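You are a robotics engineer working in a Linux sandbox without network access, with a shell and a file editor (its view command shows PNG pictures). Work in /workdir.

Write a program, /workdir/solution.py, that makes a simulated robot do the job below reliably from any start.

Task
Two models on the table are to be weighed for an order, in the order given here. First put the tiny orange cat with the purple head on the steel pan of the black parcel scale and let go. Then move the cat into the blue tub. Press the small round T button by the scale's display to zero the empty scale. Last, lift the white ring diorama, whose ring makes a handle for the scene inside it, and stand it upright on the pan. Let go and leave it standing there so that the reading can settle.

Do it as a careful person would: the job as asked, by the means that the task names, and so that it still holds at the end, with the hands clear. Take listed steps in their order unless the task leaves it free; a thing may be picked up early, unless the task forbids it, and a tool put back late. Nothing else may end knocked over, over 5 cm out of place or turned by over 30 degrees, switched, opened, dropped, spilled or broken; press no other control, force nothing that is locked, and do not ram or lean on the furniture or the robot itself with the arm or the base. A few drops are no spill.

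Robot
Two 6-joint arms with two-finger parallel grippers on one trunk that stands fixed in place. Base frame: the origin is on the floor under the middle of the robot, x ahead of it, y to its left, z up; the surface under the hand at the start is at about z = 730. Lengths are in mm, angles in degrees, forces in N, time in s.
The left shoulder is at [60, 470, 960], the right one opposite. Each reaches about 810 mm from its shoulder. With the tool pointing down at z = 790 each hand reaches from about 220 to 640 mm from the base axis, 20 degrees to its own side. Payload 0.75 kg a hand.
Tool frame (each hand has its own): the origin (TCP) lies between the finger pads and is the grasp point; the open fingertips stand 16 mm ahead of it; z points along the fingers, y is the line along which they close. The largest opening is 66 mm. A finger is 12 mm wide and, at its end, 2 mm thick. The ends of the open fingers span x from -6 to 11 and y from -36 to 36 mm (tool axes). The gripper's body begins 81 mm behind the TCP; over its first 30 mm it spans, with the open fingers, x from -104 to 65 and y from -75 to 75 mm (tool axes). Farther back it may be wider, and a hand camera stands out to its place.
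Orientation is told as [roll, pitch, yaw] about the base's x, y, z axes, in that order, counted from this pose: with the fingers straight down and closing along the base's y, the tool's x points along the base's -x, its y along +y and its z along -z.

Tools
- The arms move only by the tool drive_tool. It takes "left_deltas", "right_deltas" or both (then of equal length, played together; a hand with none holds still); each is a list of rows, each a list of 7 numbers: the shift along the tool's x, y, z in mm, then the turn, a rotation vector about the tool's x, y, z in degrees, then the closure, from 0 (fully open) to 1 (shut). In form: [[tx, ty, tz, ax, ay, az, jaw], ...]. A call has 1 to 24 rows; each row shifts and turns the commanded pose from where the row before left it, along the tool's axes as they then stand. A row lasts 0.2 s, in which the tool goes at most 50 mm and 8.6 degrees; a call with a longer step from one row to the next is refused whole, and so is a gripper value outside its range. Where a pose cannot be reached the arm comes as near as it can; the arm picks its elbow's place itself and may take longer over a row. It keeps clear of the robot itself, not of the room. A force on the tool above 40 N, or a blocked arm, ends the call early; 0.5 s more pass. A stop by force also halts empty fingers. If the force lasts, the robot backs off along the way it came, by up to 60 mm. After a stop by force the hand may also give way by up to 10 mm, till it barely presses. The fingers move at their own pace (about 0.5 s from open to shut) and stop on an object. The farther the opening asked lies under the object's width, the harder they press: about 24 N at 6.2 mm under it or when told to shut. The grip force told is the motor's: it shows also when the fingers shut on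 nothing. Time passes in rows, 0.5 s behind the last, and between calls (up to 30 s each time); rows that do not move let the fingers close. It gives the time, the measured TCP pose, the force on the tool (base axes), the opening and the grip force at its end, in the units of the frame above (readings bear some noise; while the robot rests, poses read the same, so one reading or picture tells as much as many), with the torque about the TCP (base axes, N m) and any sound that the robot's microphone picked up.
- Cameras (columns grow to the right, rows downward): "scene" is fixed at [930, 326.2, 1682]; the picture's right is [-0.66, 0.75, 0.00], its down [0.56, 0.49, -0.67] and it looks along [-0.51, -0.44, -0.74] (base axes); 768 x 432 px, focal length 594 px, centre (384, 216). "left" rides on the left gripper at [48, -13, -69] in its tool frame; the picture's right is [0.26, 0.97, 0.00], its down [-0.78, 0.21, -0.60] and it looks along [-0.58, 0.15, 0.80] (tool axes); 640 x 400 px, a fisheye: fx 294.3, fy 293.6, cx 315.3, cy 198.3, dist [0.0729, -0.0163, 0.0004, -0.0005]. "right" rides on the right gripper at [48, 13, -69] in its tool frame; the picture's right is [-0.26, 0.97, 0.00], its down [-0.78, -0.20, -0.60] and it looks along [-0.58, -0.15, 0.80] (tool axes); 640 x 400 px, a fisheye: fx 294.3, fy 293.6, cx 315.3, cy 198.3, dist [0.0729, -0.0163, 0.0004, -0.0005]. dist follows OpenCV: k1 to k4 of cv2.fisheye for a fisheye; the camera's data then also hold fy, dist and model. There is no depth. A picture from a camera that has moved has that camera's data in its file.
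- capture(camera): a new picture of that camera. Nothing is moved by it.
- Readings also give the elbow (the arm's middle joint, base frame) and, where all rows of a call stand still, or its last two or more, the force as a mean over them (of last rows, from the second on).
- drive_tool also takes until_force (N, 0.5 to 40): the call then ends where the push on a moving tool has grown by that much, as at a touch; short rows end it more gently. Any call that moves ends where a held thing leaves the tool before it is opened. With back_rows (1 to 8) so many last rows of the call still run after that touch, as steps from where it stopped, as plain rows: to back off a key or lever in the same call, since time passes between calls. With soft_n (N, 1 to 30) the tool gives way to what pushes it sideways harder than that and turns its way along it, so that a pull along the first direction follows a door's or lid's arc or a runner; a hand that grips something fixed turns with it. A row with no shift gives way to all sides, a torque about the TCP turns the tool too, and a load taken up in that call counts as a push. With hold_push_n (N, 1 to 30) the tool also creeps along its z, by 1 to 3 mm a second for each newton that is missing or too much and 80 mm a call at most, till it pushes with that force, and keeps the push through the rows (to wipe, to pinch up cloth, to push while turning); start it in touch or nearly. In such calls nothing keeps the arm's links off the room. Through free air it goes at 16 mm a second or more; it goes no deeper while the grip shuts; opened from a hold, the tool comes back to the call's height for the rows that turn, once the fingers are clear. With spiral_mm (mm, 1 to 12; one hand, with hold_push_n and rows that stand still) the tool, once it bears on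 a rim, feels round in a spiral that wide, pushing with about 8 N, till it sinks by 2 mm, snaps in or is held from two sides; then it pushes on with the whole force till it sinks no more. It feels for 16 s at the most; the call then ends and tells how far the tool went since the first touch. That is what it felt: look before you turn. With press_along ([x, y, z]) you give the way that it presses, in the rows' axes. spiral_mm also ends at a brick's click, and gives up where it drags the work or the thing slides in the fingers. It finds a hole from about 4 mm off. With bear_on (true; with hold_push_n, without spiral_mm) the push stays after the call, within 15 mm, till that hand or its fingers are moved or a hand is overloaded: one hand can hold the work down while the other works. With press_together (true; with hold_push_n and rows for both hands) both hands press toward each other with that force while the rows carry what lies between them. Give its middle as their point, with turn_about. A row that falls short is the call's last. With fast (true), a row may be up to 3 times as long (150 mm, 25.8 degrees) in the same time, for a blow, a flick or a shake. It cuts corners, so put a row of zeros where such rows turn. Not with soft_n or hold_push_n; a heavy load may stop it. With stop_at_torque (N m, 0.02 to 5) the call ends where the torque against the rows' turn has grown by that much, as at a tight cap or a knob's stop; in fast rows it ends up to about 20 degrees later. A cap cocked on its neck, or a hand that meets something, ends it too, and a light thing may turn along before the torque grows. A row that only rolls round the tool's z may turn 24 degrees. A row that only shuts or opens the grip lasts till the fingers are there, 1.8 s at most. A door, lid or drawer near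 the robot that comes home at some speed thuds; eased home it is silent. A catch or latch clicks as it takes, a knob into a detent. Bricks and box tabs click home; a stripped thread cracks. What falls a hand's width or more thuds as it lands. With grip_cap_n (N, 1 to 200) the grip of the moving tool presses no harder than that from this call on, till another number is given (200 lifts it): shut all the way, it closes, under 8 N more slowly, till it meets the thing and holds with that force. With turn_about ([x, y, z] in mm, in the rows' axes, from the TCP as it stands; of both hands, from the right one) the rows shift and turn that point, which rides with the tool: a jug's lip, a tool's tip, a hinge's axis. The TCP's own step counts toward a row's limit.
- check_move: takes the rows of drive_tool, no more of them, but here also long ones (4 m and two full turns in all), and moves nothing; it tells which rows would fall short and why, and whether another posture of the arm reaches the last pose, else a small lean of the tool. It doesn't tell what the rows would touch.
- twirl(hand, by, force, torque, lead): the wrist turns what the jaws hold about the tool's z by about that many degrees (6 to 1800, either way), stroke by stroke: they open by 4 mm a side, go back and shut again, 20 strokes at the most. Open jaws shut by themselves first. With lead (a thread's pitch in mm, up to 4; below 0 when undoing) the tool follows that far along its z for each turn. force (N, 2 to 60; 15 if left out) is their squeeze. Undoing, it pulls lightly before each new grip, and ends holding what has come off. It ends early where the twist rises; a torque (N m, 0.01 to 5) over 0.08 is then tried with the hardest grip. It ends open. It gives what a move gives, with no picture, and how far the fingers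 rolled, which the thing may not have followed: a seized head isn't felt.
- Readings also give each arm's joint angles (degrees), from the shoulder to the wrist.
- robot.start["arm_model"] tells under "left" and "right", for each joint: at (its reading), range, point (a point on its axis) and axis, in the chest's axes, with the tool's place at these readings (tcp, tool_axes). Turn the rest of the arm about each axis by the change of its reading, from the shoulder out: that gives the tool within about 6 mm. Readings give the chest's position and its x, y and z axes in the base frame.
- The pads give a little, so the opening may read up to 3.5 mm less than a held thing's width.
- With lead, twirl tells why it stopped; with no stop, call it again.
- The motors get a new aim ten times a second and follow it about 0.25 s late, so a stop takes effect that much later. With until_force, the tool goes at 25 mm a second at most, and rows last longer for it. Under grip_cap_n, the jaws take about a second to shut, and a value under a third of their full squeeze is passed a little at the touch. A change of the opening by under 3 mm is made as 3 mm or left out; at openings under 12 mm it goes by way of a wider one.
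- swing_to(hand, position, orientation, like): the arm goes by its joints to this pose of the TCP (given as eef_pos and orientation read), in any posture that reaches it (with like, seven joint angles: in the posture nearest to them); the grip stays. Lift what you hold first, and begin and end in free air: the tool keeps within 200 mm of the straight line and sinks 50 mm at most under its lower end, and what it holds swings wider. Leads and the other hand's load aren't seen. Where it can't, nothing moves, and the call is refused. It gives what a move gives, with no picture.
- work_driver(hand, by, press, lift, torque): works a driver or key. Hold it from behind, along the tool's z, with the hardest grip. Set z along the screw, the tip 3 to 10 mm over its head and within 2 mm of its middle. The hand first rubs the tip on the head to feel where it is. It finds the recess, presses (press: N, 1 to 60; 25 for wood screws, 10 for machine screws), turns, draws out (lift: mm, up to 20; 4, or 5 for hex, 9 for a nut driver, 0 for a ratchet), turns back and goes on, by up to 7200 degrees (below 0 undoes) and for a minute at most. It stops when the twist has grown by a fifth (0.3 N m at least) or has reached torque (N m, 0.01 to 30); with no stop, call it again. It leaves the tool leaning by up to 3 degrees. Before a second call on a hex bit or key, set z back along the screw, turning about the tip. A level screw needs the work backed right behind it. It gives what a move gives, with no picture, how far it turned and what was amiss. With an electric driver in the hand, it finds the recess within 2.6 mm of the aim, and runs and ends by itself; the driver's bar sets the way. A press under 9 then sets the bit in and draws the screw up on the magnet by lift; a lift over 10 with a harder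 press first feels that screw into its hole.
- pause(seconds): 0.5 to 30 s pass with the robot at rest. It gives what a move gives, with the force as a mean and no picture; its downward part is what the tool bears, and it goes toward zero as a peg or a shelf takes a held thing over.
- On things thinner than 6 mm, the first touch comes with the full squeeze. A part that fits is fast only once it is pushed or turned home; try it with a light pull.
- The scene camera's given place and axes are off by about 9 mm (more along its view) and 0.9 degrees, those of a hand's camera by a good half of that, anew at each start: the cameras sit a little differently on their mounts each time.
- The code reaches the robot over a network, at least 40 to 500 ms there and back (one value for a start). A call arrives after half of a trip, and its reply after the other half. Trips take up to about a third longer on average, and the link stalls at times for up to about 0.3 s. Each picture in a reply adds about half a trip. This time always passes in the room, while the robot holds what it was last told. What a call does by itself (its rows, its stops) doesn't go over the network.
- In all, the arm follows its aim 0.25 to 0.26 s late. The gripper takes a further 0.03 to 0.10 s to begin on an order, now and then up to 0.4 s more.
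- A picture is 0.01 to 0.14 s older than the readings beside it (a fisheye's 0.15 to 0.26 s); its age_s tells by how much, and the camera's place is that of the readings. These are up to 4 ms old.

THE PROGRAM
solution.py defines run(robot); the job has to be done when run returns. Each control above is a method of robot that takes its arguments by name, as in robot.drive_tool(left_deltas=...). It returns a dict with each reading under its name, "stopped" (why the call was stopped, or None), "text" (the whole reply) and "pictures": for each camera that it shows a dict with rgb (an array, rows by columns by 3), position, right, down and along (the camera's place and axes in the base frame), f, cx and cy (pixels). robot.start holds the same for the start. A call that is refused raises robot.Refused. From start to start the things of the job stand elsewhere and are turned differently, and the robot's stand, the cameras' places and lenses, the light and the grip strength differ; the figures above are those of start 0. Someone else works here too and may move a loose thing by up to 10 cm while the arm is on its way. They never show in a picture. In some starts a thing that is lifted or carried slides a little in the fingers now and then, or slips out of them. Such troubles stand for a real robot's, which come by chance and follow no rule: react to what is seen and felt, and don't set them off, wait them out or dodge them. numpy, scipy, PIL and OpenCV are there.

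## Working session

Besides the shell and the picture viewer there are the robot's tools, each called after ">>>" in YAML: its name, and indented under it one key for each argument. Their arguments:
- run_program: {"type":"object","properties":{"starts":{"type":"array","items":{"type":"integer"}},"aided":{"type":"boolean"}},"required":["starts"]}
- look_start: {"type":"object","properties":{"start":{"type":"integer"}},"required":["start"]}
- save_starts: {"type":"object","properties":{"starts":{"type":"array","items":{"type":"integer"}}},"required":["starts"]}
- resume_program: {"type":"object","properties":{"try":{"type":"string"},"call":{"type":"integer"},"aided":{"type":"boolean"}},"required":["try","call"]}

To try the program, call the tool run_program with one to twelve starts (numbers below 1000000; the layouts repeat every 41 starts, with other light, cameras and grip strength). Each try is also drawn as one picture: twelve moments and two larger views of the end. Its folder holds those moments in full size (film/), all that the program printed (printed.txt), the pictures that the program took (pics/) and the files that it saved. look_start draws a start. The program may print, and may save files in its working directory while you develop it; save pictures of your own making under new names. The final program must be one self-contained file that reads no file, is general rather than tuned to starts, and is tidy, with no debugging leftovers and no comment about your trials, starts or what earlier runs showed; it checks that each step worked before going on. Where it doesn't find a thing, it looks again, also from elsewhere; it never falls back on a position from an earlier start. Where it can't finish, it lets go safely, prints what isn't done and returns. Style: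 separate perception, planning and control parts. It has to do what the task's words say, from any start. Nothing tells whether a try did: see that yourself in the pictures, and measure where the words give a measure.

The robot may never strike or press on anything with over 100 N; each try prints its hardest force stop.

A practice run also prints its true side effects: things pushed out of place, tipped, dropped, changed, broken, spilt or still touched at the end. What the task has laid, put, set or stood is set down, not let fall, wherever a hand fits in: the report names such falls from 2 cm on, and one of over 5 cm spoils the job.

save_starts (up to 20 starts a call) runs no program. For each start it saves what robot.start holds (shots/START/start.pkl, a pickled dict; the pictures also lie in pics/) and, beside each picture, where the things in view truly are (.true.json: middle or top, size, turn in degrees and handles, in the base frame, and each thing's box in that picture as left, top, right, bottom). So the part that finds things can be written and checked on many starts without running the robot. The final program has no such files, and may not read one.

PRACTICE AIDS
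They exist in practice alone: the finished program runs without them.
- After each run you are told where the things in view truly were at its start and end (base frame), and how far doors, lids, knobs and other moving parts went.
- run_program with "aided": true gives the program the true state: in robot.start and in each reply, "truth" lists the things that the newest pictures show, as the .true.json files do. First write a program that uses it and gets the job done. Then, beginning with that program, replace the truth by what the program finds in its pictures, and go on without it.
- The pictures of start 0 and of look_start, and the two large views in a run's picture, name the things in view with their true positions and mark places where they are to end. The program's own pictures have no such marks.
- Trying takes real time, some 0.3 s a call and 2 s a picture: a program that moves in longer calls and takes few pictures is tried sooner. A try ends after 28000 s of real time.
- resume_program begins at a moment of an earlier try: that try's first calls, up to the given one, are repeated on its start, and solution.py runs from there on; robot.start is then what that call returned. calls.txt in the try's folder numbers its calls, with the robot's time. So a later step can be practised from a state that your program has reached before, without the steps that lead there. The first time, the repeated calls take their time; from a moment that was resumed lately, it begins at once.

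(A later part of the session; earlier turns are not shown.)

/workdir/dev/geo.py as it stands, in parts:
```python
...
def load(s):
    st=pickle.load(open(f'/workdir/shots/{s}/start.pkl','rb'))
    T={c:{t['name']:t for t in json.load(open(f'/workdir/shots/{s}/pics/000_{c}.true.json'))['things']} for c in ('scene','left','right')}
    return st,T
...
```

```bash
cd /workdir && ls && ls src dev runs && cat src/a_geometry.py
```

```text
dev
lib.py
pics
runs
shots
solution.py
src
start0
dev:
D.pkl
X0.pkl
a.png
b.png
build.sh
c1.py
c10.py
c11.py
c12.py
c2.py
c3.py
c4.py
c5.py
c6.py
c7.py
c8.py
c9.py
collect.py
crop.py
geo.py
m1.png
m7.png
mont.py
show.py
sight.pkl
tab.py

runs:
004_start0
005_start0
005_start17
005_start23
005_start25
005_start4
005_start9

src:
a_geometry.py
b_pictures.py
"""Weigh two models: cat onto the scale, cat into the tub, zero the scale, ring onto the scale.

Parts: geometry (kinematics, shapes), perception (pictures to poses), planning (grasps and
paths), control (moving the arms) and the job itself. Lengths are in mm, angles in radians.
"""
import itertools
from collections import namedtuple

import cv2
import numpy as np
from scipy import ndimage
from scipy.optimize import least_squares
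from scipy.sparse.csgraph import dijkstra
from scipy.spatial.transform import Rotation

# ======================================================================================
# Geometry
# ======================================================================================

SIDES = ("left", "right")
DEG = np.pi / 180
UP = np.array([0.0, 0.0, 1.0])
TOOL_DOWN = np.diag([-1.0, 1.0, -1.0])
TABLE_Z = 730.0
FULL_OPENING = 66.0


def rot_about(axis, angle):
    """Rotation matrices about coordinate axis 0, 1 or 2, for an array of angles."""
    angle = np.asarray(angle, float)
    i, j = (axis + 1) % 3, (axis + 2) % 3
    rot = np.zeros(angle.shape + (3, 3))
    rot[..., axis, axis] = 1
    rot[..., i, i] = rot[..., j, j] = np.cos(angle)
    rot[..., j, i] = np.sin(angle)
    rot[..., i, j] = -np.sin(angle)
    return rot


def rot_y(angle):
    return rot_about(1, angle)


def rot_z(angle):
    return rot_about(2, angle)


def rot_of_vector(vector):
    return Rotation.from_rotvec(vector).as_matrix()


def vector_of_rot(rot):
    return Rotation.from_matrix(rot).as_rotvec()


def nearest_rotation(matrix):
    u, _, vt = np.linalg.svd(matrix)
    return u @ vt


def unit(vectors):
    vectors = np.asarray(vectors, float)
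    return vectors / (np.linalg.norm(vectors, axis=-1, keepdims=True) + 1e-12)


def wrap(angle, period=2 * np.pi):
    return (angle + period / 2) % period - period / 2


def grid_of(*axes):
    """All combinations of the given values, one combination a row."""
    return np.stack(np.meshgrid(*axes, indexing="ij"), -1).reshape(-1, len(axes)).astype(float)


class Pose(namedtuple("Pose", "rot pos")):
    """A rigid placement, or an array of them."""

    def __matmul__(self, other):
        return Pose(self.rot @ other.rot, (self.rot @ other.pos[..., None])[..., 0] + self.pos)

    def inverse(self):
        back = np.swapaxes(self.rot, -1, -2)
        return Pose(back, -(back @ self.pos[..., None])[..., 0])

    def apply(self, points):
        return points @ np.swapaxes(self.rot, -1, -2) + self.pos[..., None, :]

    def shifted(self, offset):
        return Pose(self.rot, self.pos + offset)

    def backed(self, distance):
        """The pose drawn back along its own z."""
        return self.shifted(-distance * self.rot[..., 2])

    def pick(self, index):
        return Pose(self.rot[index], self.pos[index])

    @property
    def yaw(self):
        return np.arctan2(self.rot[..., 1, 0], self.rot[..., 0, 0])


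def standing(place):
    """The pose of an upright thing from (x, y, z, yaw)."""
    place = np.asarray(place, float)
    return Pose(rot_z(place[..., 3]), place[..., :3])


def nudge(six):
    """A pose from a rotation vector and a shift."""
    return Pose(rot_of_vector(six[:3]), np.asarray(six[3:], float))


def tool_reading(reply, side):
    turn = Rotation.from_euler("xyz", reply[side + "_orientation"], degrees=True)
    return Pose(turn.as_matrix() @ TOOL_DOWN, np.array(reply[side + "_eef_pos"], float))


class Chain:
    """Kinematics of one arm: waist, shoulder, elbow, forearm roll, wrist pitch, wrist roll."""

    USED_JOINTS = [0, 1, 3, 4, 5, 6]
    LIMIT_MARGIN = 5 * DEG
    LEAST_ELBOW_BEND = 21 * DEG
    LEAST_WRIST_BEND = 13 * DEG

    def __init__(self, model, chest):
        point, axis, at, span = (np.array(model[key], float)[self.USED_JOINTS]
                                 for key in ("point", "axis", "at", "range"))
        tool = Pose(nearest_rotation(np.array(model["tool_axes"]).T), np.array(model["tcp"]) + chest)
        self.shoulder = point[1] + chest
        self.upper = np.linalg.norm(point[2] - point[1])
        self.fore = np.linalg.norm(point[4] - point[2])
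        self.hand = np.linalg.norm(tool.pos - chest - point[4])
        q = self._solve(tool)
        self.sign = np.sign((self.joint_axes(q) * axis).sum(1))
        self.zero = q - self.sign * at * DEG
        ends = np.sort(self.zero[:, None] + self.sign[:, None] * span * DEG, axis=1)
        self.low, self.high = ends[:, 0] + self.LIMIT_MARGIN, ends[:, 1] - self.LIMIT_MARGIN
        self.low[2], self.low[4] = self.LEAST_ELBOW_BEND, self.LEAST_WRIST_BEND

    def angles(self, reading):
        return self.zero + self.sign * np.array(reading, float)[self.USED_JOINTS] * DEG

    def links(self, q):
        """Poses of the forearm (at the elbow), the wrist link (at the wrist) and the tool."""
        waist = rot_z(q[..., 0])
        elbow = self.shoulder + self.upper * (waist @ rot_y(q[..., 1]))[..., 2]
        fore = waist @ rot_y(q[..., 1] + q[..., 2]) @ rot_z(q[..., 3])
        wrist = elbow + self.fore * fore[..., 2]
        bent = fore @ rot_y(q[..., 4])
        tool = Pose(bent @ rot_z(q[..., 5]), wrist + self.hand * bent[..., 2])
        return Pose(fore, elbow), Pose(bent, wrist), tool

    def tool(self, q):
        return self.links(q)[2]

    def joint_axes(self, q):
        fore, bent, _ = self.links(q)
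        level = rot_z(q[0])[:, 1]
        return np.array([UP, level, level, fore.rot[:, 2], fore.rot[:, 1], bent.rot[:, 2]])

    def levers(self, q, point):
        """How a point that rides with the tool moves per radian of each joint (6 x 3)."""
        fore, bent, _ = self.links(q)
        origins = np.array([self.shoulder, self.shoulder, fore.pos, bent.pos, bent.pos, bent.pos])
        return np.cross(self.joint_axes(q), point - origins)

    def _solve(self, tool):
        reach = tool.pos - self.hand * tool.rot[..., 2] - self.shoulder
        waist = np.arctan2(reach[..., 1], reach[..., 0])
        cosine = ((reach ** 2).sum(-1) - self.upper ** 2 - self.fore ** 2) / (2 * self.upper * self.fore)
        elbow = np.arccos(np.clip(cosine, -1, 1))
        shoulder = (np.arctan2(np.hypot(reach[..., 0], reach[..., 1]), reach[..., 2])
                    - np.arctan2(self.fore * np.sin(elbow), self.upper + self.fore * np.cos(elbow)))
        rest = np.swapaxes(rot_z(waist) @ rot_y(shoulder + elbow), -1, -2) @ tool.rot
        return np.stack([waist, shoulder, elbow, np.arctan2(rest[..., 1, 2], rest[..., 0, 2]),
                         np.arccos(np.clip(rest[..., 2, 2], -1, 1)),
                         np.arctan2(rest[..., 2, 1], -rest[..., 2, 0])], -1)

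    def solve(self, tool):
        """Joint angles for tool poses, and how far inside their limits they lie (below 0: out of reach)."""
        q = self._solve(tool)
        return q, self.slack(q)

    def slack(self, q):
        return np.minimum(q - self.low, self.high - q).min(-1)
```

```bash
cd /workdir && cat src/b_pictures.py
```

```text
# ======================================================================================
# Perception: pictures and the outlines of the things
# ======================================================================================

# Colour measures in which a thing stands out from the wooden top, whatever the exposure.
CHANNELS = {
    "dark": lambda r, g, b: b - 2 * r,
    "bright": lambda r, g, b: g,
    "black": lambda r, g, b: -r,
    "white": lambda r, g, b: np.maximum(2 * np.minimum(np.minimum(r, g), b) - np.maximum(np.maximum(r, g), b), 0),
    "blue": lambda r, g, b: np.maximum(b - r, -20),
}


class Picture:
    """One picture with its lens, the camera's pose as read and, on a hand, the arm's state."""

    def __init__(self, camera, data, q=None, opening=None):
        self.camera, self.q, self.opening = camera, q, opening
        self.rgb = np.asarray(data["rgb"])
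        axes = np.stack([data["right"], data["down"], data["along"]], 1)
        self.read_pose = Pose(nearest_rotation(axes), np.array(data["position"], float))
        self.focal = np.array([data["f"], data.get("fy", data["f"])])
        self.centre = np.array([data["cx"], data["cy"]])
        self.fisheye = np.array(data["dist"]) if data.get("model") == "fisheye" else None
        self.hidden = np.zeros(self.rgb.shape[:2], np.uint8)
        self._channels = {}

    def channel(self, name):
        if name not in self._channels:
            smooth = cv2.GaussianBlur(self.rgb.astype(np.float32), (0, 0), 0.7)
            self._channels[name] = CHANNELS[name](*cv2.split(smooth))
        return self._channels[name]

    def _stretch(self, angle):
        return 1 + np.polyval(np.append(self.fisheye[::-1], 0), angle ** 2)

    def project(self, points):
        """Pixels of points that are given in the camera's frame."""
        side = np.hypot(points[..., 0], points[..., 1]) + 1e-9
        if self.fisheye is None:
            gain = 1 / np.maximum(points[..., 2], 1e-3)
        else:
            angle = np.minimum(np.arctan2(side, points[..., 2]), 1.5)
            gain = angle * self._stretch(angle) / side
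        return points[..., :2] * gain[..., None] * self.focal + self.centre

    def rays(self, pixels):
        """Unit directions in the camera's frame."""
        flat = (np.asarray(pixels, float) - self.centre) / self.focal
        radius = np.linalg.norm(flat, axis=-1, keepdims=True) + 1e-9
        angle = np.arctan(radius)
        if self.fisheye is not None:
            for _ in range(10):
                angle = radius / self._stretch(angle)
        return np.concatenate([flat / radius * np.sin(angle), np.cos(angle)], -1)

    def nearest(self, image, pixels):
        col = np.clip(pixels[..., 0] + 0.5, 0, image.shape[1] - 1).astype(int)
        row = np.clip(pixels[..., 1] + 0.5, 0, image.shape[0] - 1).astype(int)
        return image[row, col]

    def inside(self, pixels):
        size = np.array(self.rgb.shape[1::-1])
        framed = ((pixels > 2) & (pixels < size - 3)).all(-1)
        if self.fisheye is not None:
            framed &= np.linalg.norm(pixels - self.centre, axis=-1) < 0.53 * size[0]
        return framed

    def shows(self, pixels):
        return self.inside(pixels) & (self.nearest(self.hidden, pixels) == 0)

    def hide(self, points, grow=3):
        """Marks the part of the picture that a convex body covers (points in the camera's frame)."""
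        hull = cv2.convexHull(np.clip(self.project(points), -5000, 5000).astype(np.int32))
        cv2.fillConvexPoly(self.hidden, hull, 1)
        cv2.polylines(self.hidden, [hull], True, 1, 2 * grow + 1)


class Edges(namedtuple("Edges", "point along face_a face_b outward channel")):
    """Points on a thing's edges. An edge shows as an outline where just one of its faces is seen;
    there its colour measure drops in the outward direction."""

    @staticmethod
    def of(point, along, face_a, face_b, channel, outward=None):
        outward = np.add(face_a, face_b) if outward is None else outward
        vectors = [np.broadcast_to(unit(v), point.shape) for v in (along, face_a, face_b, outward)]
        return Edges(point, *vectors, np.full(len(point), channel, object))

    @staticmethod
    def join(parts):
        return Edges(*(np.concatenate(column) for column in zip(*parts)))

    def pick(self, index):
        return Edges(*(column[index] for column in self))

    def on_outline(self, eye):
        """Which points lie on the outline, for eyes (..., 3) in the thing's frame."""
        sees = [eye @ face.T > (self.point * face).sum(1) for face in (self.face_a, self.face_b)]
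        return sees[0] != sees[1]


def rounded_rectangle(half_x, half_y, radius, spacing, z=0.0):
    """Points on a level rounded rectangle, and their outward normals."""
    points, normals = [], []
    for quarter, (ahead, aside) in enumerate([(half_x, half_y), (half_y, half_x)] * 2):
        count = max(2, round(2 * (aside - radius) / spacing))
        run = (np.arange(count) + 0.5) / count * 2 - 1
        bend = np.array([22.5, 67.5] if radius else []) * DEG
        corner = np.stack([np.cos(bend), np.sin(bend), 0 * bend], 1)
        turn = rot_z(quarter * np.pi / 2)
        points += [grid_of([ahead], run * (aside - radius), [z]) @ turn.T,
                   (corner * radius + [ahead - radius, aside - radius, z]) @ turn.T]
        normals += [np.tile(turn[:, 0], (count, 1)), corner @ turn.T]
    return np.vstack(points), np.vstack(normals)


def marking(points, normals, channel):
    """The border of something printed on a level face."""
    return Edges.of(points, np.cross(UP, normals), UP, -UP, channel, normals)


# The scale's frame: origin on the table under its middle, x from the display to the far end.
SCALE_HALF = np.array([110.0, 85.0])
SCALE_HEIGHT, SCALE_PLATE, SCALE_CORNER = 18.0, 4.0, 20.5
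PAN_MIDDLE = np.array([18.0, 0.0, SCALE_HEIGHT])
PAN_HALF = np.array([70.0, 73.0])
DISPLAY_MIDDLE = np.array([-86.0, 0.0, 20.0])
DISPLAY_HALF = np.array([12.3, 30.3])
BUTTON_TOP = np.array([-86.0, -55.0, 21.0])
BUTTON_RADIUS = 8.7

# The ring's frame: origin on the table under its middle, y along its axis.
RING_RADIUS, RING_HALF_WIDTH, RING_WALL = 95.0, 22.0, 8.0
RING_MIDDLE = np.array([0.0, 0.0, 103.0])
RING_FOOT_HALF = np.array([55.0, 32.0, 4.0])

# The tub's frame: origin on the table under its middle, y along its length.
TUB_HALF = np.array([90.0, 125.0])
TUB_HEIGHT, TUB_TAPER, TUB_CORNER, TUB_FLOOR = 80.0, 8.0, 14.0, 3.0

# A finger, in the tool's frame: its tip edge and how its sides flare with the distance from the tip.
FINGER_TIP_Z = 16.0
FINGER_TIP_X = (-0.6, 9.15)
FINGER_FLARE_X = (-0.363, 0.2)
FINGER_TIP_THICKNESS = 2.15
FINGER_FLARE_Y = (0.1, 0.433)


def scale_edges():
    top, normal = rounded_rectangle(*SCALE_HALF, SCALE_CORNER, 9.0, SCALE_HEIGHT)
    display, facing = rounded_rectangle(*DISPLAY_HALF, 0.0, 5.0)
    around = rot_z(np.arange(12) * np.pi / 6)[..., 0]
    along = np.cross(UP, normal)
    return Edges.join([Edges.of(top, along, UP, normal, "dark"),
                       Edges.of(top - SCALE_PLATE * UP, along, -UP, normal, "dark"),
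                       marking(display + DISPLAY_MIDDLE, facing, "bright"),
                       marking(around * BUTTON_RADIUS + BUTTON_TOP, around, "bright")])


def ring_edges():
    step, axis = 5 * DEG, np.array([0.0, 1.0, 0.0])
    angle = np.arange(-140 * DEG, 141 * DEG, step)
    radial, before, after = (rot_y(angle + shift)[..., 2] for shift in (0, -step / 2, step / 2))
    band = RING_MIDDLE + RING_RADIUS * radial
    rims = [Edges.of(band + side * RING_HALF_WIDTH * axis, np.cross(axis, radial), radial, side * axis, "white")
            for side in (-1, 1)]
    horizons = [Edges.of(band + across * RING_HALF_WIDTH * axis, axis, before, after, "white")
                for across in np.linspace(-0.8, 0.8, 5)]
    return Edges.join(rims + horizons)


def tub_edges():
    top, normal = rounded_rectangle(*TUB_HALF, TUB_CORNER, 12.0, TUB_HEIGHT)
    wall, along = normal * TUB_HEIGHT - UP * TUB_TAPER, np.cross(UP, normal)
    return Edges.join([Edges.of(top, along, UP, unit(wall), "blue"),
                       Edges.of(top - TUB_HEIGHT * UP - TUB_TAPER * normal, along, -UP, unit(wall), "blue")])


def finger_line(side, opening, depth, front, outer):
    """Points on one of a finger's four long edges, at these distances from its tip."""
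    depth = np.asarray(depth, float)
    across = opening / 2 + outer * FINGER_TIP_THICKNESS + FINGER_FLARE_Y[outer] * depth
    return np.stack([FINGER_TIP_X[front] + FINGER_FLARE_X[front] * depth, side * across, FINGER_TIP_Z - depth], -1)


def finger_hulls(opening):
    """Convex pieces that make up the two fingers, each as points along its edges."""
    hulls = []
    for side in (-1, 1):
        hulls.append(np.vstack([finger_line(side, opening, np.linspace(0, 90, 10), front, outer)
                                for front in (0, 1) for outer in (0, 1)]))
        knuckle = grid_of([5, 27], [6, 20, 34], [-29, -45, -70])
        hulls.append((knuckle + [0, opening / 2, 0]) * [1, side, 1])
    return hulls


def finger_edges(opening):
    """The fingers' outline as a hand's own camera sees it."""
    parts, to_camera = [], np.array([1.0, 0.0, -1.0])
    for side in (-1, 1):
        ends = [finger_line(side, opening, 0, front, 0) for front in (0, 1)]
        lines = [(np.linspace(*ends, 7)[1:-1], [0, -side, 1]),
                 (finger_line(side, opening, np.linspace(3, 50, 14), 0, 0), [-1, -side, 0]),
                 (finger_line(side, opening, np.linspace(3, 36, 12), 1, 1), [1, 0.3 * side, 0.3])]
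        parts += [Edges.of(line, line[-1] - line[0], to_camera, -to_camera, "black", outward)
                  for line, outward in lines]
    return Edges.join(parts)


# ======================================================================================
# Perception: fitting an outline to a picture
# ======================================================================================

Match = namedtuple("Match", "point pixel normal found")


def match_edges(picture, edges, pose, reach, least_step=25.0):
    """Looks across each outline point, `reach` pixels either way, for the step in its colour measure."""
    edges = edges.pick(edges.on_outline(pose.inverse().pos))
    pixel, ahead, beside = (picture.project(pose.apply(edges.point + 0.1 * shift))
                            for shift in (0, edges.along, edges.outward))
    normal = unit((ahead - pixel)[:, ::-1] * [1, -1])
    normal *= np.where(((beside - pixel) * normal).sum(1) < 0, -1, 1)[:, None]
    offsets = np.arange(-reach - 1.5, reach + 1.6, 0.25)
    probes = pixel[:, None] + normal[:, None] * offsets[:, None]
    profile = np.zeros(probes.shape[:2])
    for name in set(edges.channel):
        rows = edges.channel == name
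        profile[rows] = ndimage.map_coordinates(picture.channel(name), probes[rows].T[::-1], order=1, mode="nearest").T
    step = (profile[:, :-10] - profile[:, 10:]) * picture.shows(probes[:, 5:-5])
    best = (step * (1 - 0.3 * (offsets[5:-5] / reach) ** 2)).argmax(1)
    found = (step[np.arange(len(best)), best] > least_step) & (best > 0) & (best < step.shape[1] - 1)
    seen = picture.shows(pixel)
    return Match(edges.point[seen], (pixel + normal * offsets[best + 5, None])[seen], normal[seen], found[seen])


def misfit(picture, match, pose):
    return ((picture.project(pose.apply(match.point)) - match.pixel) * match.normal).sum(1)


def misfit_slopes(picture, match, pose):
    """How the misfits change with a small turn and shift in the camera's frame."""
    points = pose.apply(match.point)
    moved = picture.project(points[:, None] + 0.01 * np.eye(3)) - picture.project(points)[:, None]
    gradient = (moved * match.normal[:, None]).sum(2) / 0.01
    return np.hstack([np.cross(points, gradient), gradient])


Fit = namedtuple("Fit", "pose support seen slopes misfits")


def fit_outline(picture, edges, guess, spread, reaches):
    """Refines a thing's pose in the camera's frame. `spread` says how far it may turn and shift
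    about its own origin. The support is the share of the outline in view that the picture confirms."""
    pose = guess
    for reach in reaches:
        match = match_edges(picture, edges, pose, reach)
        width = max(reach / 4, 0.6)
        for _ in range(4):
            error = misfit(picture, match, pose)
            weight = match.found / np.sqrt(1 + (error / width) ** 2) / width
            lever = np.cross(pose.pos, pose.rot.T).T
            own = np.block([[pose.rot, np.zeros((3, 3))], [lever, pose.rot]])
            away = guess.inverse() @ pose
            system = np.vstack([misfit_slopes(picture, match, pose) @ own * weight[:, None], np.diag(1 / spread)])
            target = np.concatenate([error * weight, np.append(vector_of_rot(away.rot), away.pos) / spread])
            pose = pose @ nudge(-np.linalg.lstsq(system, target, rcond=None)[0])
    error = misfit(picture, match, pose)
    good = match.found & (np.abs(error) < 1.3)
    whole = max(edges.on_outline(pose.inverse().pos).sum(), 1)
    return Fit(pose, good.sum() / max(len(good), 1), len(good) / whole,
               misfit_slopes(picture, match, pose)[good], error[good])


def outline_score(picture, edges, poses, probe):
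    """For many poses: how well the colour drops from `probe` mm inside the outline to as far outside."""
    active = edges.on_outline(poses.inverse().pos)
    inner, outer = (picture.project(poses.apply(edges.point + side * probe * edges.outward)) for side in (-1, 1))
    step = np.zeros(active.shape)
    for name in set(edges.channel):
        cols, image = edges.channel == name, picture.channel(name)
        step[:, cols] = picture.nearest(image, inner[:, cols]) - picture.nearest(image, outer[:, cols])
    usable = active & picture.shows(inner) & picture.shows(outer)
    merit = np.clip(step / 50, -0.5, 1) - 0.25
    return (merit * usable).sum(1) / np.maximum(active.sum(1), 1)


def search_outline(picture, edges, poses, probe, keep):
    """The best few of many poses in the camera's frame, no two of them alike."""
    scores = np.concatenate([outline_score(picture, edges, poses.pick(slice(i, i + 3000)), probe)
                             for i in range(0, len(poses.pos), 3000)] + [np.zeros(0)])
    best = []
    while len(best) < keep and scores.size and scores.max() > 0.03:
        top = poses.pick(scores.argmax())
        best.append(top)
        alike = np.abs((poses.rot[:, :, 0] * top.rot[:, 0]).sum(1)) > np.cos(25 * DEG)
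        scores[alike & (np.linalg.norm(poses.pos - top.pos, axis=1) < 30)] = 0
    return best
```

```bash
cd /workdir && cat dev/build.sh dev/collect.py dev/mont.py dev/show.py dev/geo.py dev/c12.py
```

```text
cd /workdir; cat src/[a-e]*.py > lib.py
import pickle
class Arm:
    def __init__(s,robot,side):
        s.robot=robot;s.side=side;st=robot.start
        s.chain=Chain(st['arm_model'][side],np.array(st['chest position']))
        s.cmd=tool_reading(st,side);s.qc=s.chain._solve(s.cmd);s.reply=st;s.log=[]
    def goq(s,q,jaw=0,step=30,**kw):
        q0=s.qc;fine=s.chain.tool(q0+np.linspace(0,1,40)[:,None]*(q-q0))
        d=np.linalg.norm(np.diff(fine.pos,axis=0),axis=1).max()*39;a=np.linalg.norm(vector_of_rot(np.swapaxes(fine.rot[:-1],1,2)@fine.rot[1:]),axis=1).max()*39
        n=int(max(1,np.ceil(d/step),np.ceil(a/(7*DEG))));rows=[]
        for u in np.linspace(0,1,n+1)[1:]:
            p=s.chain.tool(q0+u*(q-q0));r=s.cmd.inverse()@p;rows.append([*map(float,r.pos),*map(float,vector_of_rot(r.rot)/DEG),jaw]);s.cmd=p
        rows+=[[0]*6+[jaw]]*3
        for i in range(0,len(rows),24):
            s.reply=s.robot.drive_tool(**{s.side+'_deltas':rows[i:i+24]},**kw)
            if s.reply['stopped']: print('STOP',s.reply['stopped'])
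        s.qc=q;qm=s.chain.angles(s.reply[s.side+'_joint angles'])
        s.log.append((q0,q,qm,s.reply[s.side+'_wrist_force'],s.reply[s.side+'_ft_torque'],s.reply.get(s.side+'_mean force')))
        if abs(qm-q).max()>4*DEG: print('far',np.round((qm-q)/DEG,1),np.round(q/DEG))
    def go(s,pose,jaw=0,**kw):
        q,sl=s.chain.solve(pose)
        if sl<0: print('unreachable',pose.pos);return False
        s.goq(q,jaw,**kw);return True
def tp(p,az,tilt,roll=0): return Pose(rot_z(az*DEG)@rot_y(-tilt*DEG)@TOOL_DOWN@rot_z(roll*DEG),np.array(p,float))
def run(robot):
    T={t['name']:t for t in robot.start['truth']};sc=np.array(T['parcel scale']['centre']);cat=np.array(T['model cat']['centre']);ring=np.array(T['ring diorama']['centre']);tub=np.array(T['sorting tub']['centre'])
    A={h:Arm(robot,h) for h in SIDES};pics=[];rng=np.random.default_rng(int(cat[0]))
    def cap(h,tag):
        r=robot.capture(camera=h);rep=A[h if h!='scene' else 'right'].reply
        pics.append((h,tag,{k:v for k,v in rep.items() if k not in('pictures','truth')},r['pictures'][h],r['truth']))
    def mount(h):
        p=robot.start['pictures'][h];return tool_reading(robot.start,h).inverse()@Pose(nearest_rotation(np.stack([p['right'],p['down'],p['along']],1)),p['position'])
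    def looks(h,target,n,dist,zmin,tag):
        a=A[h];M=mount(h);c=0
        for _ in range(20000):
            R=tp([0,0,0],rng.uniform(-120,120),rng.uniform(-10,55),rng.choice([0,0,0,180])+rng.uniform(-40,40)).rot
            ray=R@unit(np.array([0,0,45])-M.pos+rng.normal(0,8,3));pose=Pose(R,target-ray*rng.uniform(*dist)-R@M.pos)
            q,sl=a.chain.solve(pose)
            if sl<0 or abs(q[3])>80*DEG or abs(q[5])>140*DEG: continue
            ok=True
            for u in np.linspace(0,1,15):
                P=a.chain.tool(a.qc+u*(q-a.qc)).apply(np.vstack([grid_of([-104,0,65],[-75,0,75],[-81,-200]),grid_of([0],[-36,36],[16])]))
                near=(np.linalg.norm(P[:,:2]-ring[:2],axis=1)<170)|(P[:,0]>560)
                if (P[near,2]<965).any() or P[:,2].min()<zmin or P[:,0].min()<190: ok=False
            if not ok: continue
            a.goq(q);cap(h,tag);c+=1
            if c==n: break
        else: print('only',c,tag)
    def up(h):
        p=A[h].cmd;A[h].go(Pose(p.rot,np.array([*p.pos[:2],max(p.pos[2],1000)])))
    A['left'].go(tp([330,420,1030],0,0));A['right'].go(tp([330,-420,1030],0,0));cap('scene','scene')
    for h,p,az in(('left',[450,400,860],0),('right',[sc[0]+130,sc[1]+60,990],50)):
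        a=A[h];a.go(tp([p[0],p[1],1000],az,20));a.go(tp(p,az,20))
        for j in(0,.4,.75,0): a.goq(a.qc,j);cap(h,'finger')
        up(h)
    looks('right',sc,9,(170,340),830,'scale');looks('right',ring+[0,0,80],3,(150,260),830,'ring');looks('right',tub,2,(250,380),880,'tub')
    up('right');A['right'].go(tp([330,-420,1030],0,0))
    looks('left',sc,6,(250,450),850,'scale');looks('left',ring+[0,0,80],3,(150,260),850,'ring');looks('left',cat,5,(130,260),815,'cat')
    cap('scene','scene')
    pickle.dump(({k:v for k,v in robot.start.items()},pics,{h:A[h].log for h in SIDES}),open('log.pkl','wb'))
import cv2,sys,numpy as np
def mont(files,out,cols,scale=1.0,labels=None):
    ims=[cv2.imread(f) if isinstance(f,str) else f for f in files]
    ims=[cv2.resize(i,None,fx=scale,fy=scale,interpolation=cv2.INTER_AREA if scale<1 else cv2.INTER_CUBIC) for i in ims]
    h=max(i.shape[0] for i in ims);w=max(i.shape[1] for i in ims)
    rows=(len(ims)+cols-1)//cols
    M=np.zeros((rows*h,cols*w,3),np.uint8)
    for k,i in enumerate(ims):
        r,c=divmod(k,cols);M[r*h:r*h+i.shape[0],c*w:c*w+i.shape[1]]=i
        if labels: cv2.putText(M,str(labels[k]),(c*w+4,r*h+18),0,0.6,(0,255,0),2)
    cv2.imwrite(out,M)
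if __name__=='__main__':
    for a in (1,7):
        rows=[]
        for s in range(a,a+4):
            rows+=[f'shots/{s}/pics/000_{c}.png' for c in ('scene','left','right')]
        mont(rows,f'dev/m{a}.png',3,0.85,[f for f in rows])
import cv2,numpy as np
def overlay(p,edges,pose,z=2,crop=True):
    im=cv2.resize(p.rgb[...,::-1].copy(),None,fx=z,fy=z,interpolation=cv2.INTER_CUBIC)
    hm=cv2.resize(p.hidden,None,fx=z,fy=z,interpolation=cv2.INTER_NEAREST)>0;im[hm,1]=np.minimum(im[hm,1].astype(int)+35,255)
    e=edges.pick(edges.on_outline(pose.inverse().pos));u=(p.project(pose.apply(e.point))+.5)*z-.5
    for a in u: cv2.circle(im,(int(a[0]+.5),int(a[1]+.5)),2,(0,0,255),-1)
    if crop:
        c=(u.min(0)+u.max(0))/2;h=int((u.max(0)-u.min(0)).max()*.58)+5;im=cv2.getRectSubPix(im,(2*h,2*h),tuple(map(float,c)));im=cv2.resize(im,(450,450),interpolation=cv2.INTER_AREA)
    return im
import numpy as np,pickle,json,cv2
from scipy.spatial.transform import Rotation as Rot
R0=np.diag([-1.,1,-1])
def tool_R(o): return Rot.from_euler('xyz',o,degrees=True).as_matrix()@R0
def cam_R(p):
    R=np.stack([p['right'],p['down'],p['along']],1).astype(float)
    u,_,v=np.linalg.svd(R);return u@v
def proj(p,X,R=None,t=None):
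    R=cam_R(p) if R is None else R;t=np.array(p['position']) if t is None else t
    c=(np.atleast_2d(X)-t)@R
    if p.get('model')=='fisheye':
        r=np.hypot(c[:,0],c[:,1])+1e-9;th=np.arctan2(r,c[:,2]);k=p['dist']
        d=th*(1+k[0]*th**2+k[1]*th**4+k[2]*th**6+k[3]*th**8)
        return np.stack([p['f']*d*c[:,0]/r+p['cx'],p['fy']*d*c[:,1]/r+p['cy']],1)
    return np.stack([p['f']*c[:,0]/c[:,2]+p['cx'],p['f']*c[:,1]/c[:,2]+p['cy']],1)
def load(s):
    st=pickle.load(open(f'/workdir/shots/{s}/start.pkl','rb'))
    T={c:{t['name']:t for t in json.load(open(f'/workdir/shots/{s}/pics/000_{c}.true.json'))['things']} for c in ('scene','left','right')}
    return st,T
def unproj(p,uv):
    uv=np.atleast_2d(np.asarray(uv,float))
    x=(uv[:,0]-p['cx'])/p['f'];y=(uv[:,1]-p['cy'])/p.get('fy',p['f'])
    if p.get('model')=='fisheye':
        d=np.hypot(x,y)+1e-12;th=d.copy();k=p['dist']
        for _ in range(8):
            f=th*(1+k[0]*th**2+k[1]*th**4+k[2]*th**6+k[3]*th**8)-d
            th-=f/(1+3*k[0]*th**2+5*k[1]*th**4+7*k[2]*th**6+9*k[3]*th**8)
        return np.stack([np.sin(th)*x/d,np.sin(th)*y/d,np.cos(th)],1)
    v=np.stack([x,y,np.ones_like(x)],1);return v/np.linalg.norm(v,axis=1,keepdims=True)
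def rectify(p,R,t,x0,x1,y0,y1,z,res):
    xs=np.arange(x0,x1,res);ys=np.arange(y0,y1,res)
    X,Y=np.meshgrid(xs,ys,indexing='ij');P=np.stack([X.ravel(),Y.ravel(),np.full(X.size,z)],1)
    uv=proj(p,P,R,t).astype(np.float32).reshape(len(xs),len(ys),2)
    return cv2.remap(p['rgb'],uv[...,0],uv[...,1],cv2.INTER_CUBIC)
class Arm:
    def __init__(s,m,chest):
        s.at=np.array(m['at']);s.pt=np.array(m['point'])+chest;s.ax=np.array(m['axis'],float);s.tcp=np.array(m['tcp'])+chest
        A=np.array(m['tool_axes']).T;u,_,v=np.linalg.svd(A);s.R=u@v
    def fk(s,q,full=False):
        R=np.eye(3);t=np.zeros(3);J=[]
        for i in (0,1,3,4,5,6):
            a=s.ax[i]/np.linalg.norm(s.ax[i]);J.append((R@s.pt[i]+t,R@a))
            Q=Rot.from_rotvec(a*(q[i]-s.at[i]),degrees=True).as_matrix()
            t=t+R@(s.pt[i]-Q@s.pt[i]);R=R@Q
        return (R@s.tcp+t,R@s.R,J) if full else (R@s.tcp+t,R@s.R)
import sys,pickle,glob;sys.path[:0]=['dev','.']
from lib import *
np.set_printoptions(precision=2,suppress=True,linewidth=200)
R=pickle.load(open('dev/sight.pkl','rb'));E={'scale':scale_edges(),'ring':ring_edges(),'tub':tub_edges()}
def factor(f,Q):
    n=len(f.misfits);w=1/(.4*np.sqrt(max(1,n/20)));r=np.linalg.qr(np.c_[f.slopes,f.misfits]*w,mode='r')[:6]
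    L=np.linalg.cholesky(np.eye(6)+(r[:,:6]*Q**2)@r[:,:6].T);r=np.linalg.solve(L,r);return r[:,:6],r[:,6]
def resid(fac,f,pred):
    d=pred@f.pose.inverse();return fac[0]@np.r_[vector_of_rot(d.rot),d.pos]+fac[1]
Q=np.array([.12*DEG]*3+[.5]*3)
D=[]
for r in R:
    for h in SIDES:
        ch=Chain(r['st']['arm_model'][h],np.array(r['st']['chest position']));L=[]
        for k,tag,p,f in r['S']:
            if p.camera!=h: continue
            f=fit_outline(p,E[k],f.pose,np.array([.05,.05,.05,10,10,10]),(4,2.5))
            if f.support>.78 and f.seen>.6:
                t=ch.tool(p.q);fo,be,_=ch.links(p.q)
                tau=(ch.levers(p.q,t.backed(110).pos)[:,2]*-1)/100
                L.append((k,p,f,factor(f,Q),t.inverse(),tau))
        ff,M=r['F'][h];D.append((r,h,ch,L,ff,factor(ff,Q*.5),M))
pickle.dump(D,open('dev/D.pkl','wb'))
def cam(z,ch,p,ti,tau,sag):
    return (ch.tool(p.q+z[:6]+sag*tau)@ti@p.read_pose@nudge(z[6:12])).shifted(z[12:15])
def solve(d,sag,bs,kinds=('scale','ring','tub'),free=False):
    r,h,ch,L,ff,fac,M=d
    pr=np.array([3*DEG]*6+[.4*DEG]*3+[4,4,8]+[bs]*3+[.15*DEG*free+1e-7]*6)
    def f(z):
        z=z*pr;o=[resid(fac,ff,(M@nudge(z[6:12])).inverse())]
        for k,p,fi,fa,ti,tau in L:
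            if k in kinds: o.append(resid(fa,fi,cam(z,ch,p,ti,tau,sag+z[15:]).inverse()@standing(r['P'][k])))
        return np.r_[np.concatenate(o),z/pr]
    o=least_squares(f,np.zeros(21),loss='soft_l1',f_scale=2);return o.x*pr,o
if __name__=='__main__':
  u=np.r_[[1/DEG]*9,[1]*6,[1/DEG]*6]
  for bs,free in((1e-3,0),(1e-3,3),(4,3)):
    Z=[];print('base',bs,'free',free)
    for d in D:
        z,o=solve(d,np.zeros(6),bs,free=free);Z.append(z*u)
        if bs>1: print(d[1],len(d[3]),z*u,round(np.sqrt((o.fun[:-21]**2).mean()),2))
        else: print(round(np.sqrt((o.fun[:-21]**2).mean()),2),end=' ')
    print('\nmean',np.mean(Z,0),'\nstd',np.std(Z,0))
```

```bash
cd /workdir && cat dev/c9.py dev/tab.py; cat shots/0/pics/000_scene.true.json | python -c "
import json,sys
for t in json.load(sys.stdin)['things']: print(t)"
```

```text
# sightings of scale/ring/tub in the collected pictures, starting from the truth
import sys,pickle,glob;sys.path[:0]=['dev','.']
import lib as S,numpy as np,cv2
from lib import *
from mont import mont
np.set_printoptions(precision=2,suppress=True,linewidth=200)
E={'scale':scale_edges(),'ring':ring_edges(),'tub':tub_edges()};NM={'scale':'parcel scale','ring':'ring diorama','tub':'sorting tub'}
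out=[];ims=[]
for d in sorted(glob.glob('runs/005_*')):
    st,pics,_=pickle.load(open(d+'/log.pkl','rb'));T={}
    for t in st['truth']: T.setdefault(t['name'],t)
    P={k:np.r_[T[n]['centre'][:2],730,(T[n]['yaw']+(90 if k=='scale' else 0))*DEG] for k,n in NM.items()}
    run=dict(st=st,P=P,S=[],F={},cat=T['model cat'],pics=[])
    for h in SIDES:
        ch=Chain(st['arm_model'][h],np.array(st['chest position']));M=tool_reading(st,h).inverse()@Picture(h,st['pictures'][h]).read_pose
        pp=[(tag,Picture(h,p,ch.angles(r[h+'_joint angles']),r[h+'_grip_width'])) for c,tag,r,p,_ in pics if c==h]
        p=pp[0][1];e=finger_edges(p.opening);sh=grid_of(np.arange(-10,11,2.),np.arange(-10,11,2.),np.arange(-24,25,3.));base=M.inverse()
        b=search_outline(p,e,Pose(np.broadcast_to(base.rot,(len(sh),3,3)),base.pos+sh),1.5,1)[0]
        f=fit_outline(p,e,b,np.array([.007]*3+[4]*3),(8,5,3));run['F'][h]=(f,M)
        mt=Pose(base.rot,f.pose.pos).inverse()
        for tag,p in pp:
            for hull in finger_hulls(p.opening): p.hide(f.pose.apply(hull))
            run['pics'].append((tag,p))
            cam=p.read_pose@M.inverse()@mt
            for k in E:
                g=grid_of(*[np.arange(-48,49,6.)]*2,[-10,0,10],np.arange(-9,10,4.5)*DEG)+P[k]
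                if not p.inside(p.project(cam.inverse().apply(P[k][None,:3]+[0,0,60]))).all(): continue
                c=search_outline(p,E[k].pick(slice(None,None,2)),cam.inverse()@standing(g),4,2)
                fs=[fit_outline(p,E[k],b,np.array([.05,.05,.05,10,10,10]),(10,6,4,2.5)) for b in c]
                if not fs: continue
                ff=max(fs,key=lambda f:f.support*f.seen)
                if ff.seen>.4: run['S'].append((k,tag,p,ff))
    print(d,[round(run['F'][h][0].support,2) for h in SIDES],{k:[int(f.support*100) for kk,_,p,f in run['S'] if kk==k] for k in E},flush=True)
    for tag,p in run['pics']: p._channels={}
    out.append(run)
pickle.dump(out,open('dev/sight.pkl','wb'))
import pickle,json,glob,os,numpy as np
for s in sorted(int(x) for x in os.listdir('shots')):
    st=pickle.load(open(f'shots/{s}/start.pkl','rb'))
    T={}
    for c in ('scene','left','right'):
        for t in json.load(open(f'shots/{s}/pics/000_{c}.true.json'))['things']: T.setdefault(t['name'],t)
    def f(n):
        t=T.get(n)
        if not t: return n+' NONE'
        return '%s y%s'%(tuple(int(v) for v in t.get('centre',t.get('top'))),t.get('yaw'))
    print(s,'cat',f('model cat'),'ring',f('ring diorama'),'scale',f('parcel scale'),'btn',f('parcel scale tare button'),'tub',f('sorting tub'), len(T))
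    print('    ',st['left_eef_pos'],st['right_eef_pos'],st['pictures']['scene']['position'],st['pictures']['scene']['f'],st['chest position'], T['model cat']['size'],T['ring diorama']['size'],T['parcel scale']['size'],T['sorting tub']['size'])
{'name': 'model cat', 'centre': [329.0, 164.0, 750.0], 'size': [24.0, 24.0, 40.0], 'yaw': 49.0, 'tilt': 0, 'foot_top_z': [730.0, 770.0], 'box': [529, 323, 543, 344]}
{'name': 'parcel scale pan', 'top': [438.0, -220.0, 748.0], 'size': [146.0, 140.0], 'yaw': -90.0}
{'name': 'sorting tub', 'centre': [748.0, -259.0, 770.0], 'size': [180.0, 250.0, 80.0], 'yaw': -85.0, 'tilt': 0, 'foot_top_z': [730.0, 810.0], 'box': [98, 266, 283, 432]}
{'name': 'parcel scale tare button', 'centre': [334.0, -275.0, 749.0], 'handles': [[334.0, -275.0, 751.0]], 'moves': 'slides', 'axis': [0.0, 0.0, -1.0], 'now': -0.0, 'shut_open': [0.0, 2.0], 'box': [350, 213, 358, 220]}
{'name': 'ring diorama', 'centre': [504.0, 32.0, 829.0], 'size': [190.0, 64.0, 198.0], 'yaw': 4.0, 'tilt': 0, 'foot_top_z': [730.0, 928.0], 'box': [375, 274, 464, 396]}
{'name': 'parcel scale', 'centre': [420.0, -220.0, 739.0], 'size': [170.0, 220.0, 18.0], 'yaw': -90.0, 'tilt': 0, 'foot_top_z': [730.0, 748.0], 'box': [280, 207, 409, 312]}
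{'name': 'model turtle', 'centre': [386.0, 142.0, 738.0], 'size': [37.0, 43.0, 16.0], 'yaw': -121.0, 'tilt': 0, 'foot_top_z': [730.0, 746.0], 'box': [494, 343, 521, 364]}
{'name': 'model mushroom', 'centre': [465.0, 123.0, 761.0], 'size': [51.0, 50.0, 61.0], 'yaw': -105.0, 'tilt': 0, 'foot_top_z': [730.0, 791.0], 'box': [463, 351, 493, 390]}
{'name': 'model penguin', 'centre': [385.0, 200.0, 747.0], 'size': [28.0, 25.0, 34.0], 'yaw': -144.0, 'tilt': 0, 'foot_top_z': [730.0, 764.0], 'box': [530, 360, 547, 378]}
{'name': 'model frog', 'centre': [450.0, 190.0, 745.0], 'size': [43.0, 39.0, 30.0], 'yaw': -142.0, 'tilt': 0, 'foot_top_z': [730.0, 760.0], 'box': [501, 382, 526, 407]}
{'name': 'model crystal', 'centre': [495.0, 229.0, 751.0], 'size': [34.0, 31.0, 42.0], 'yaw': -139.0, 'tilt': 0, 'foot_top_z': [730.0, 772.0], 'box': [509, 413, 530, 432]}
```

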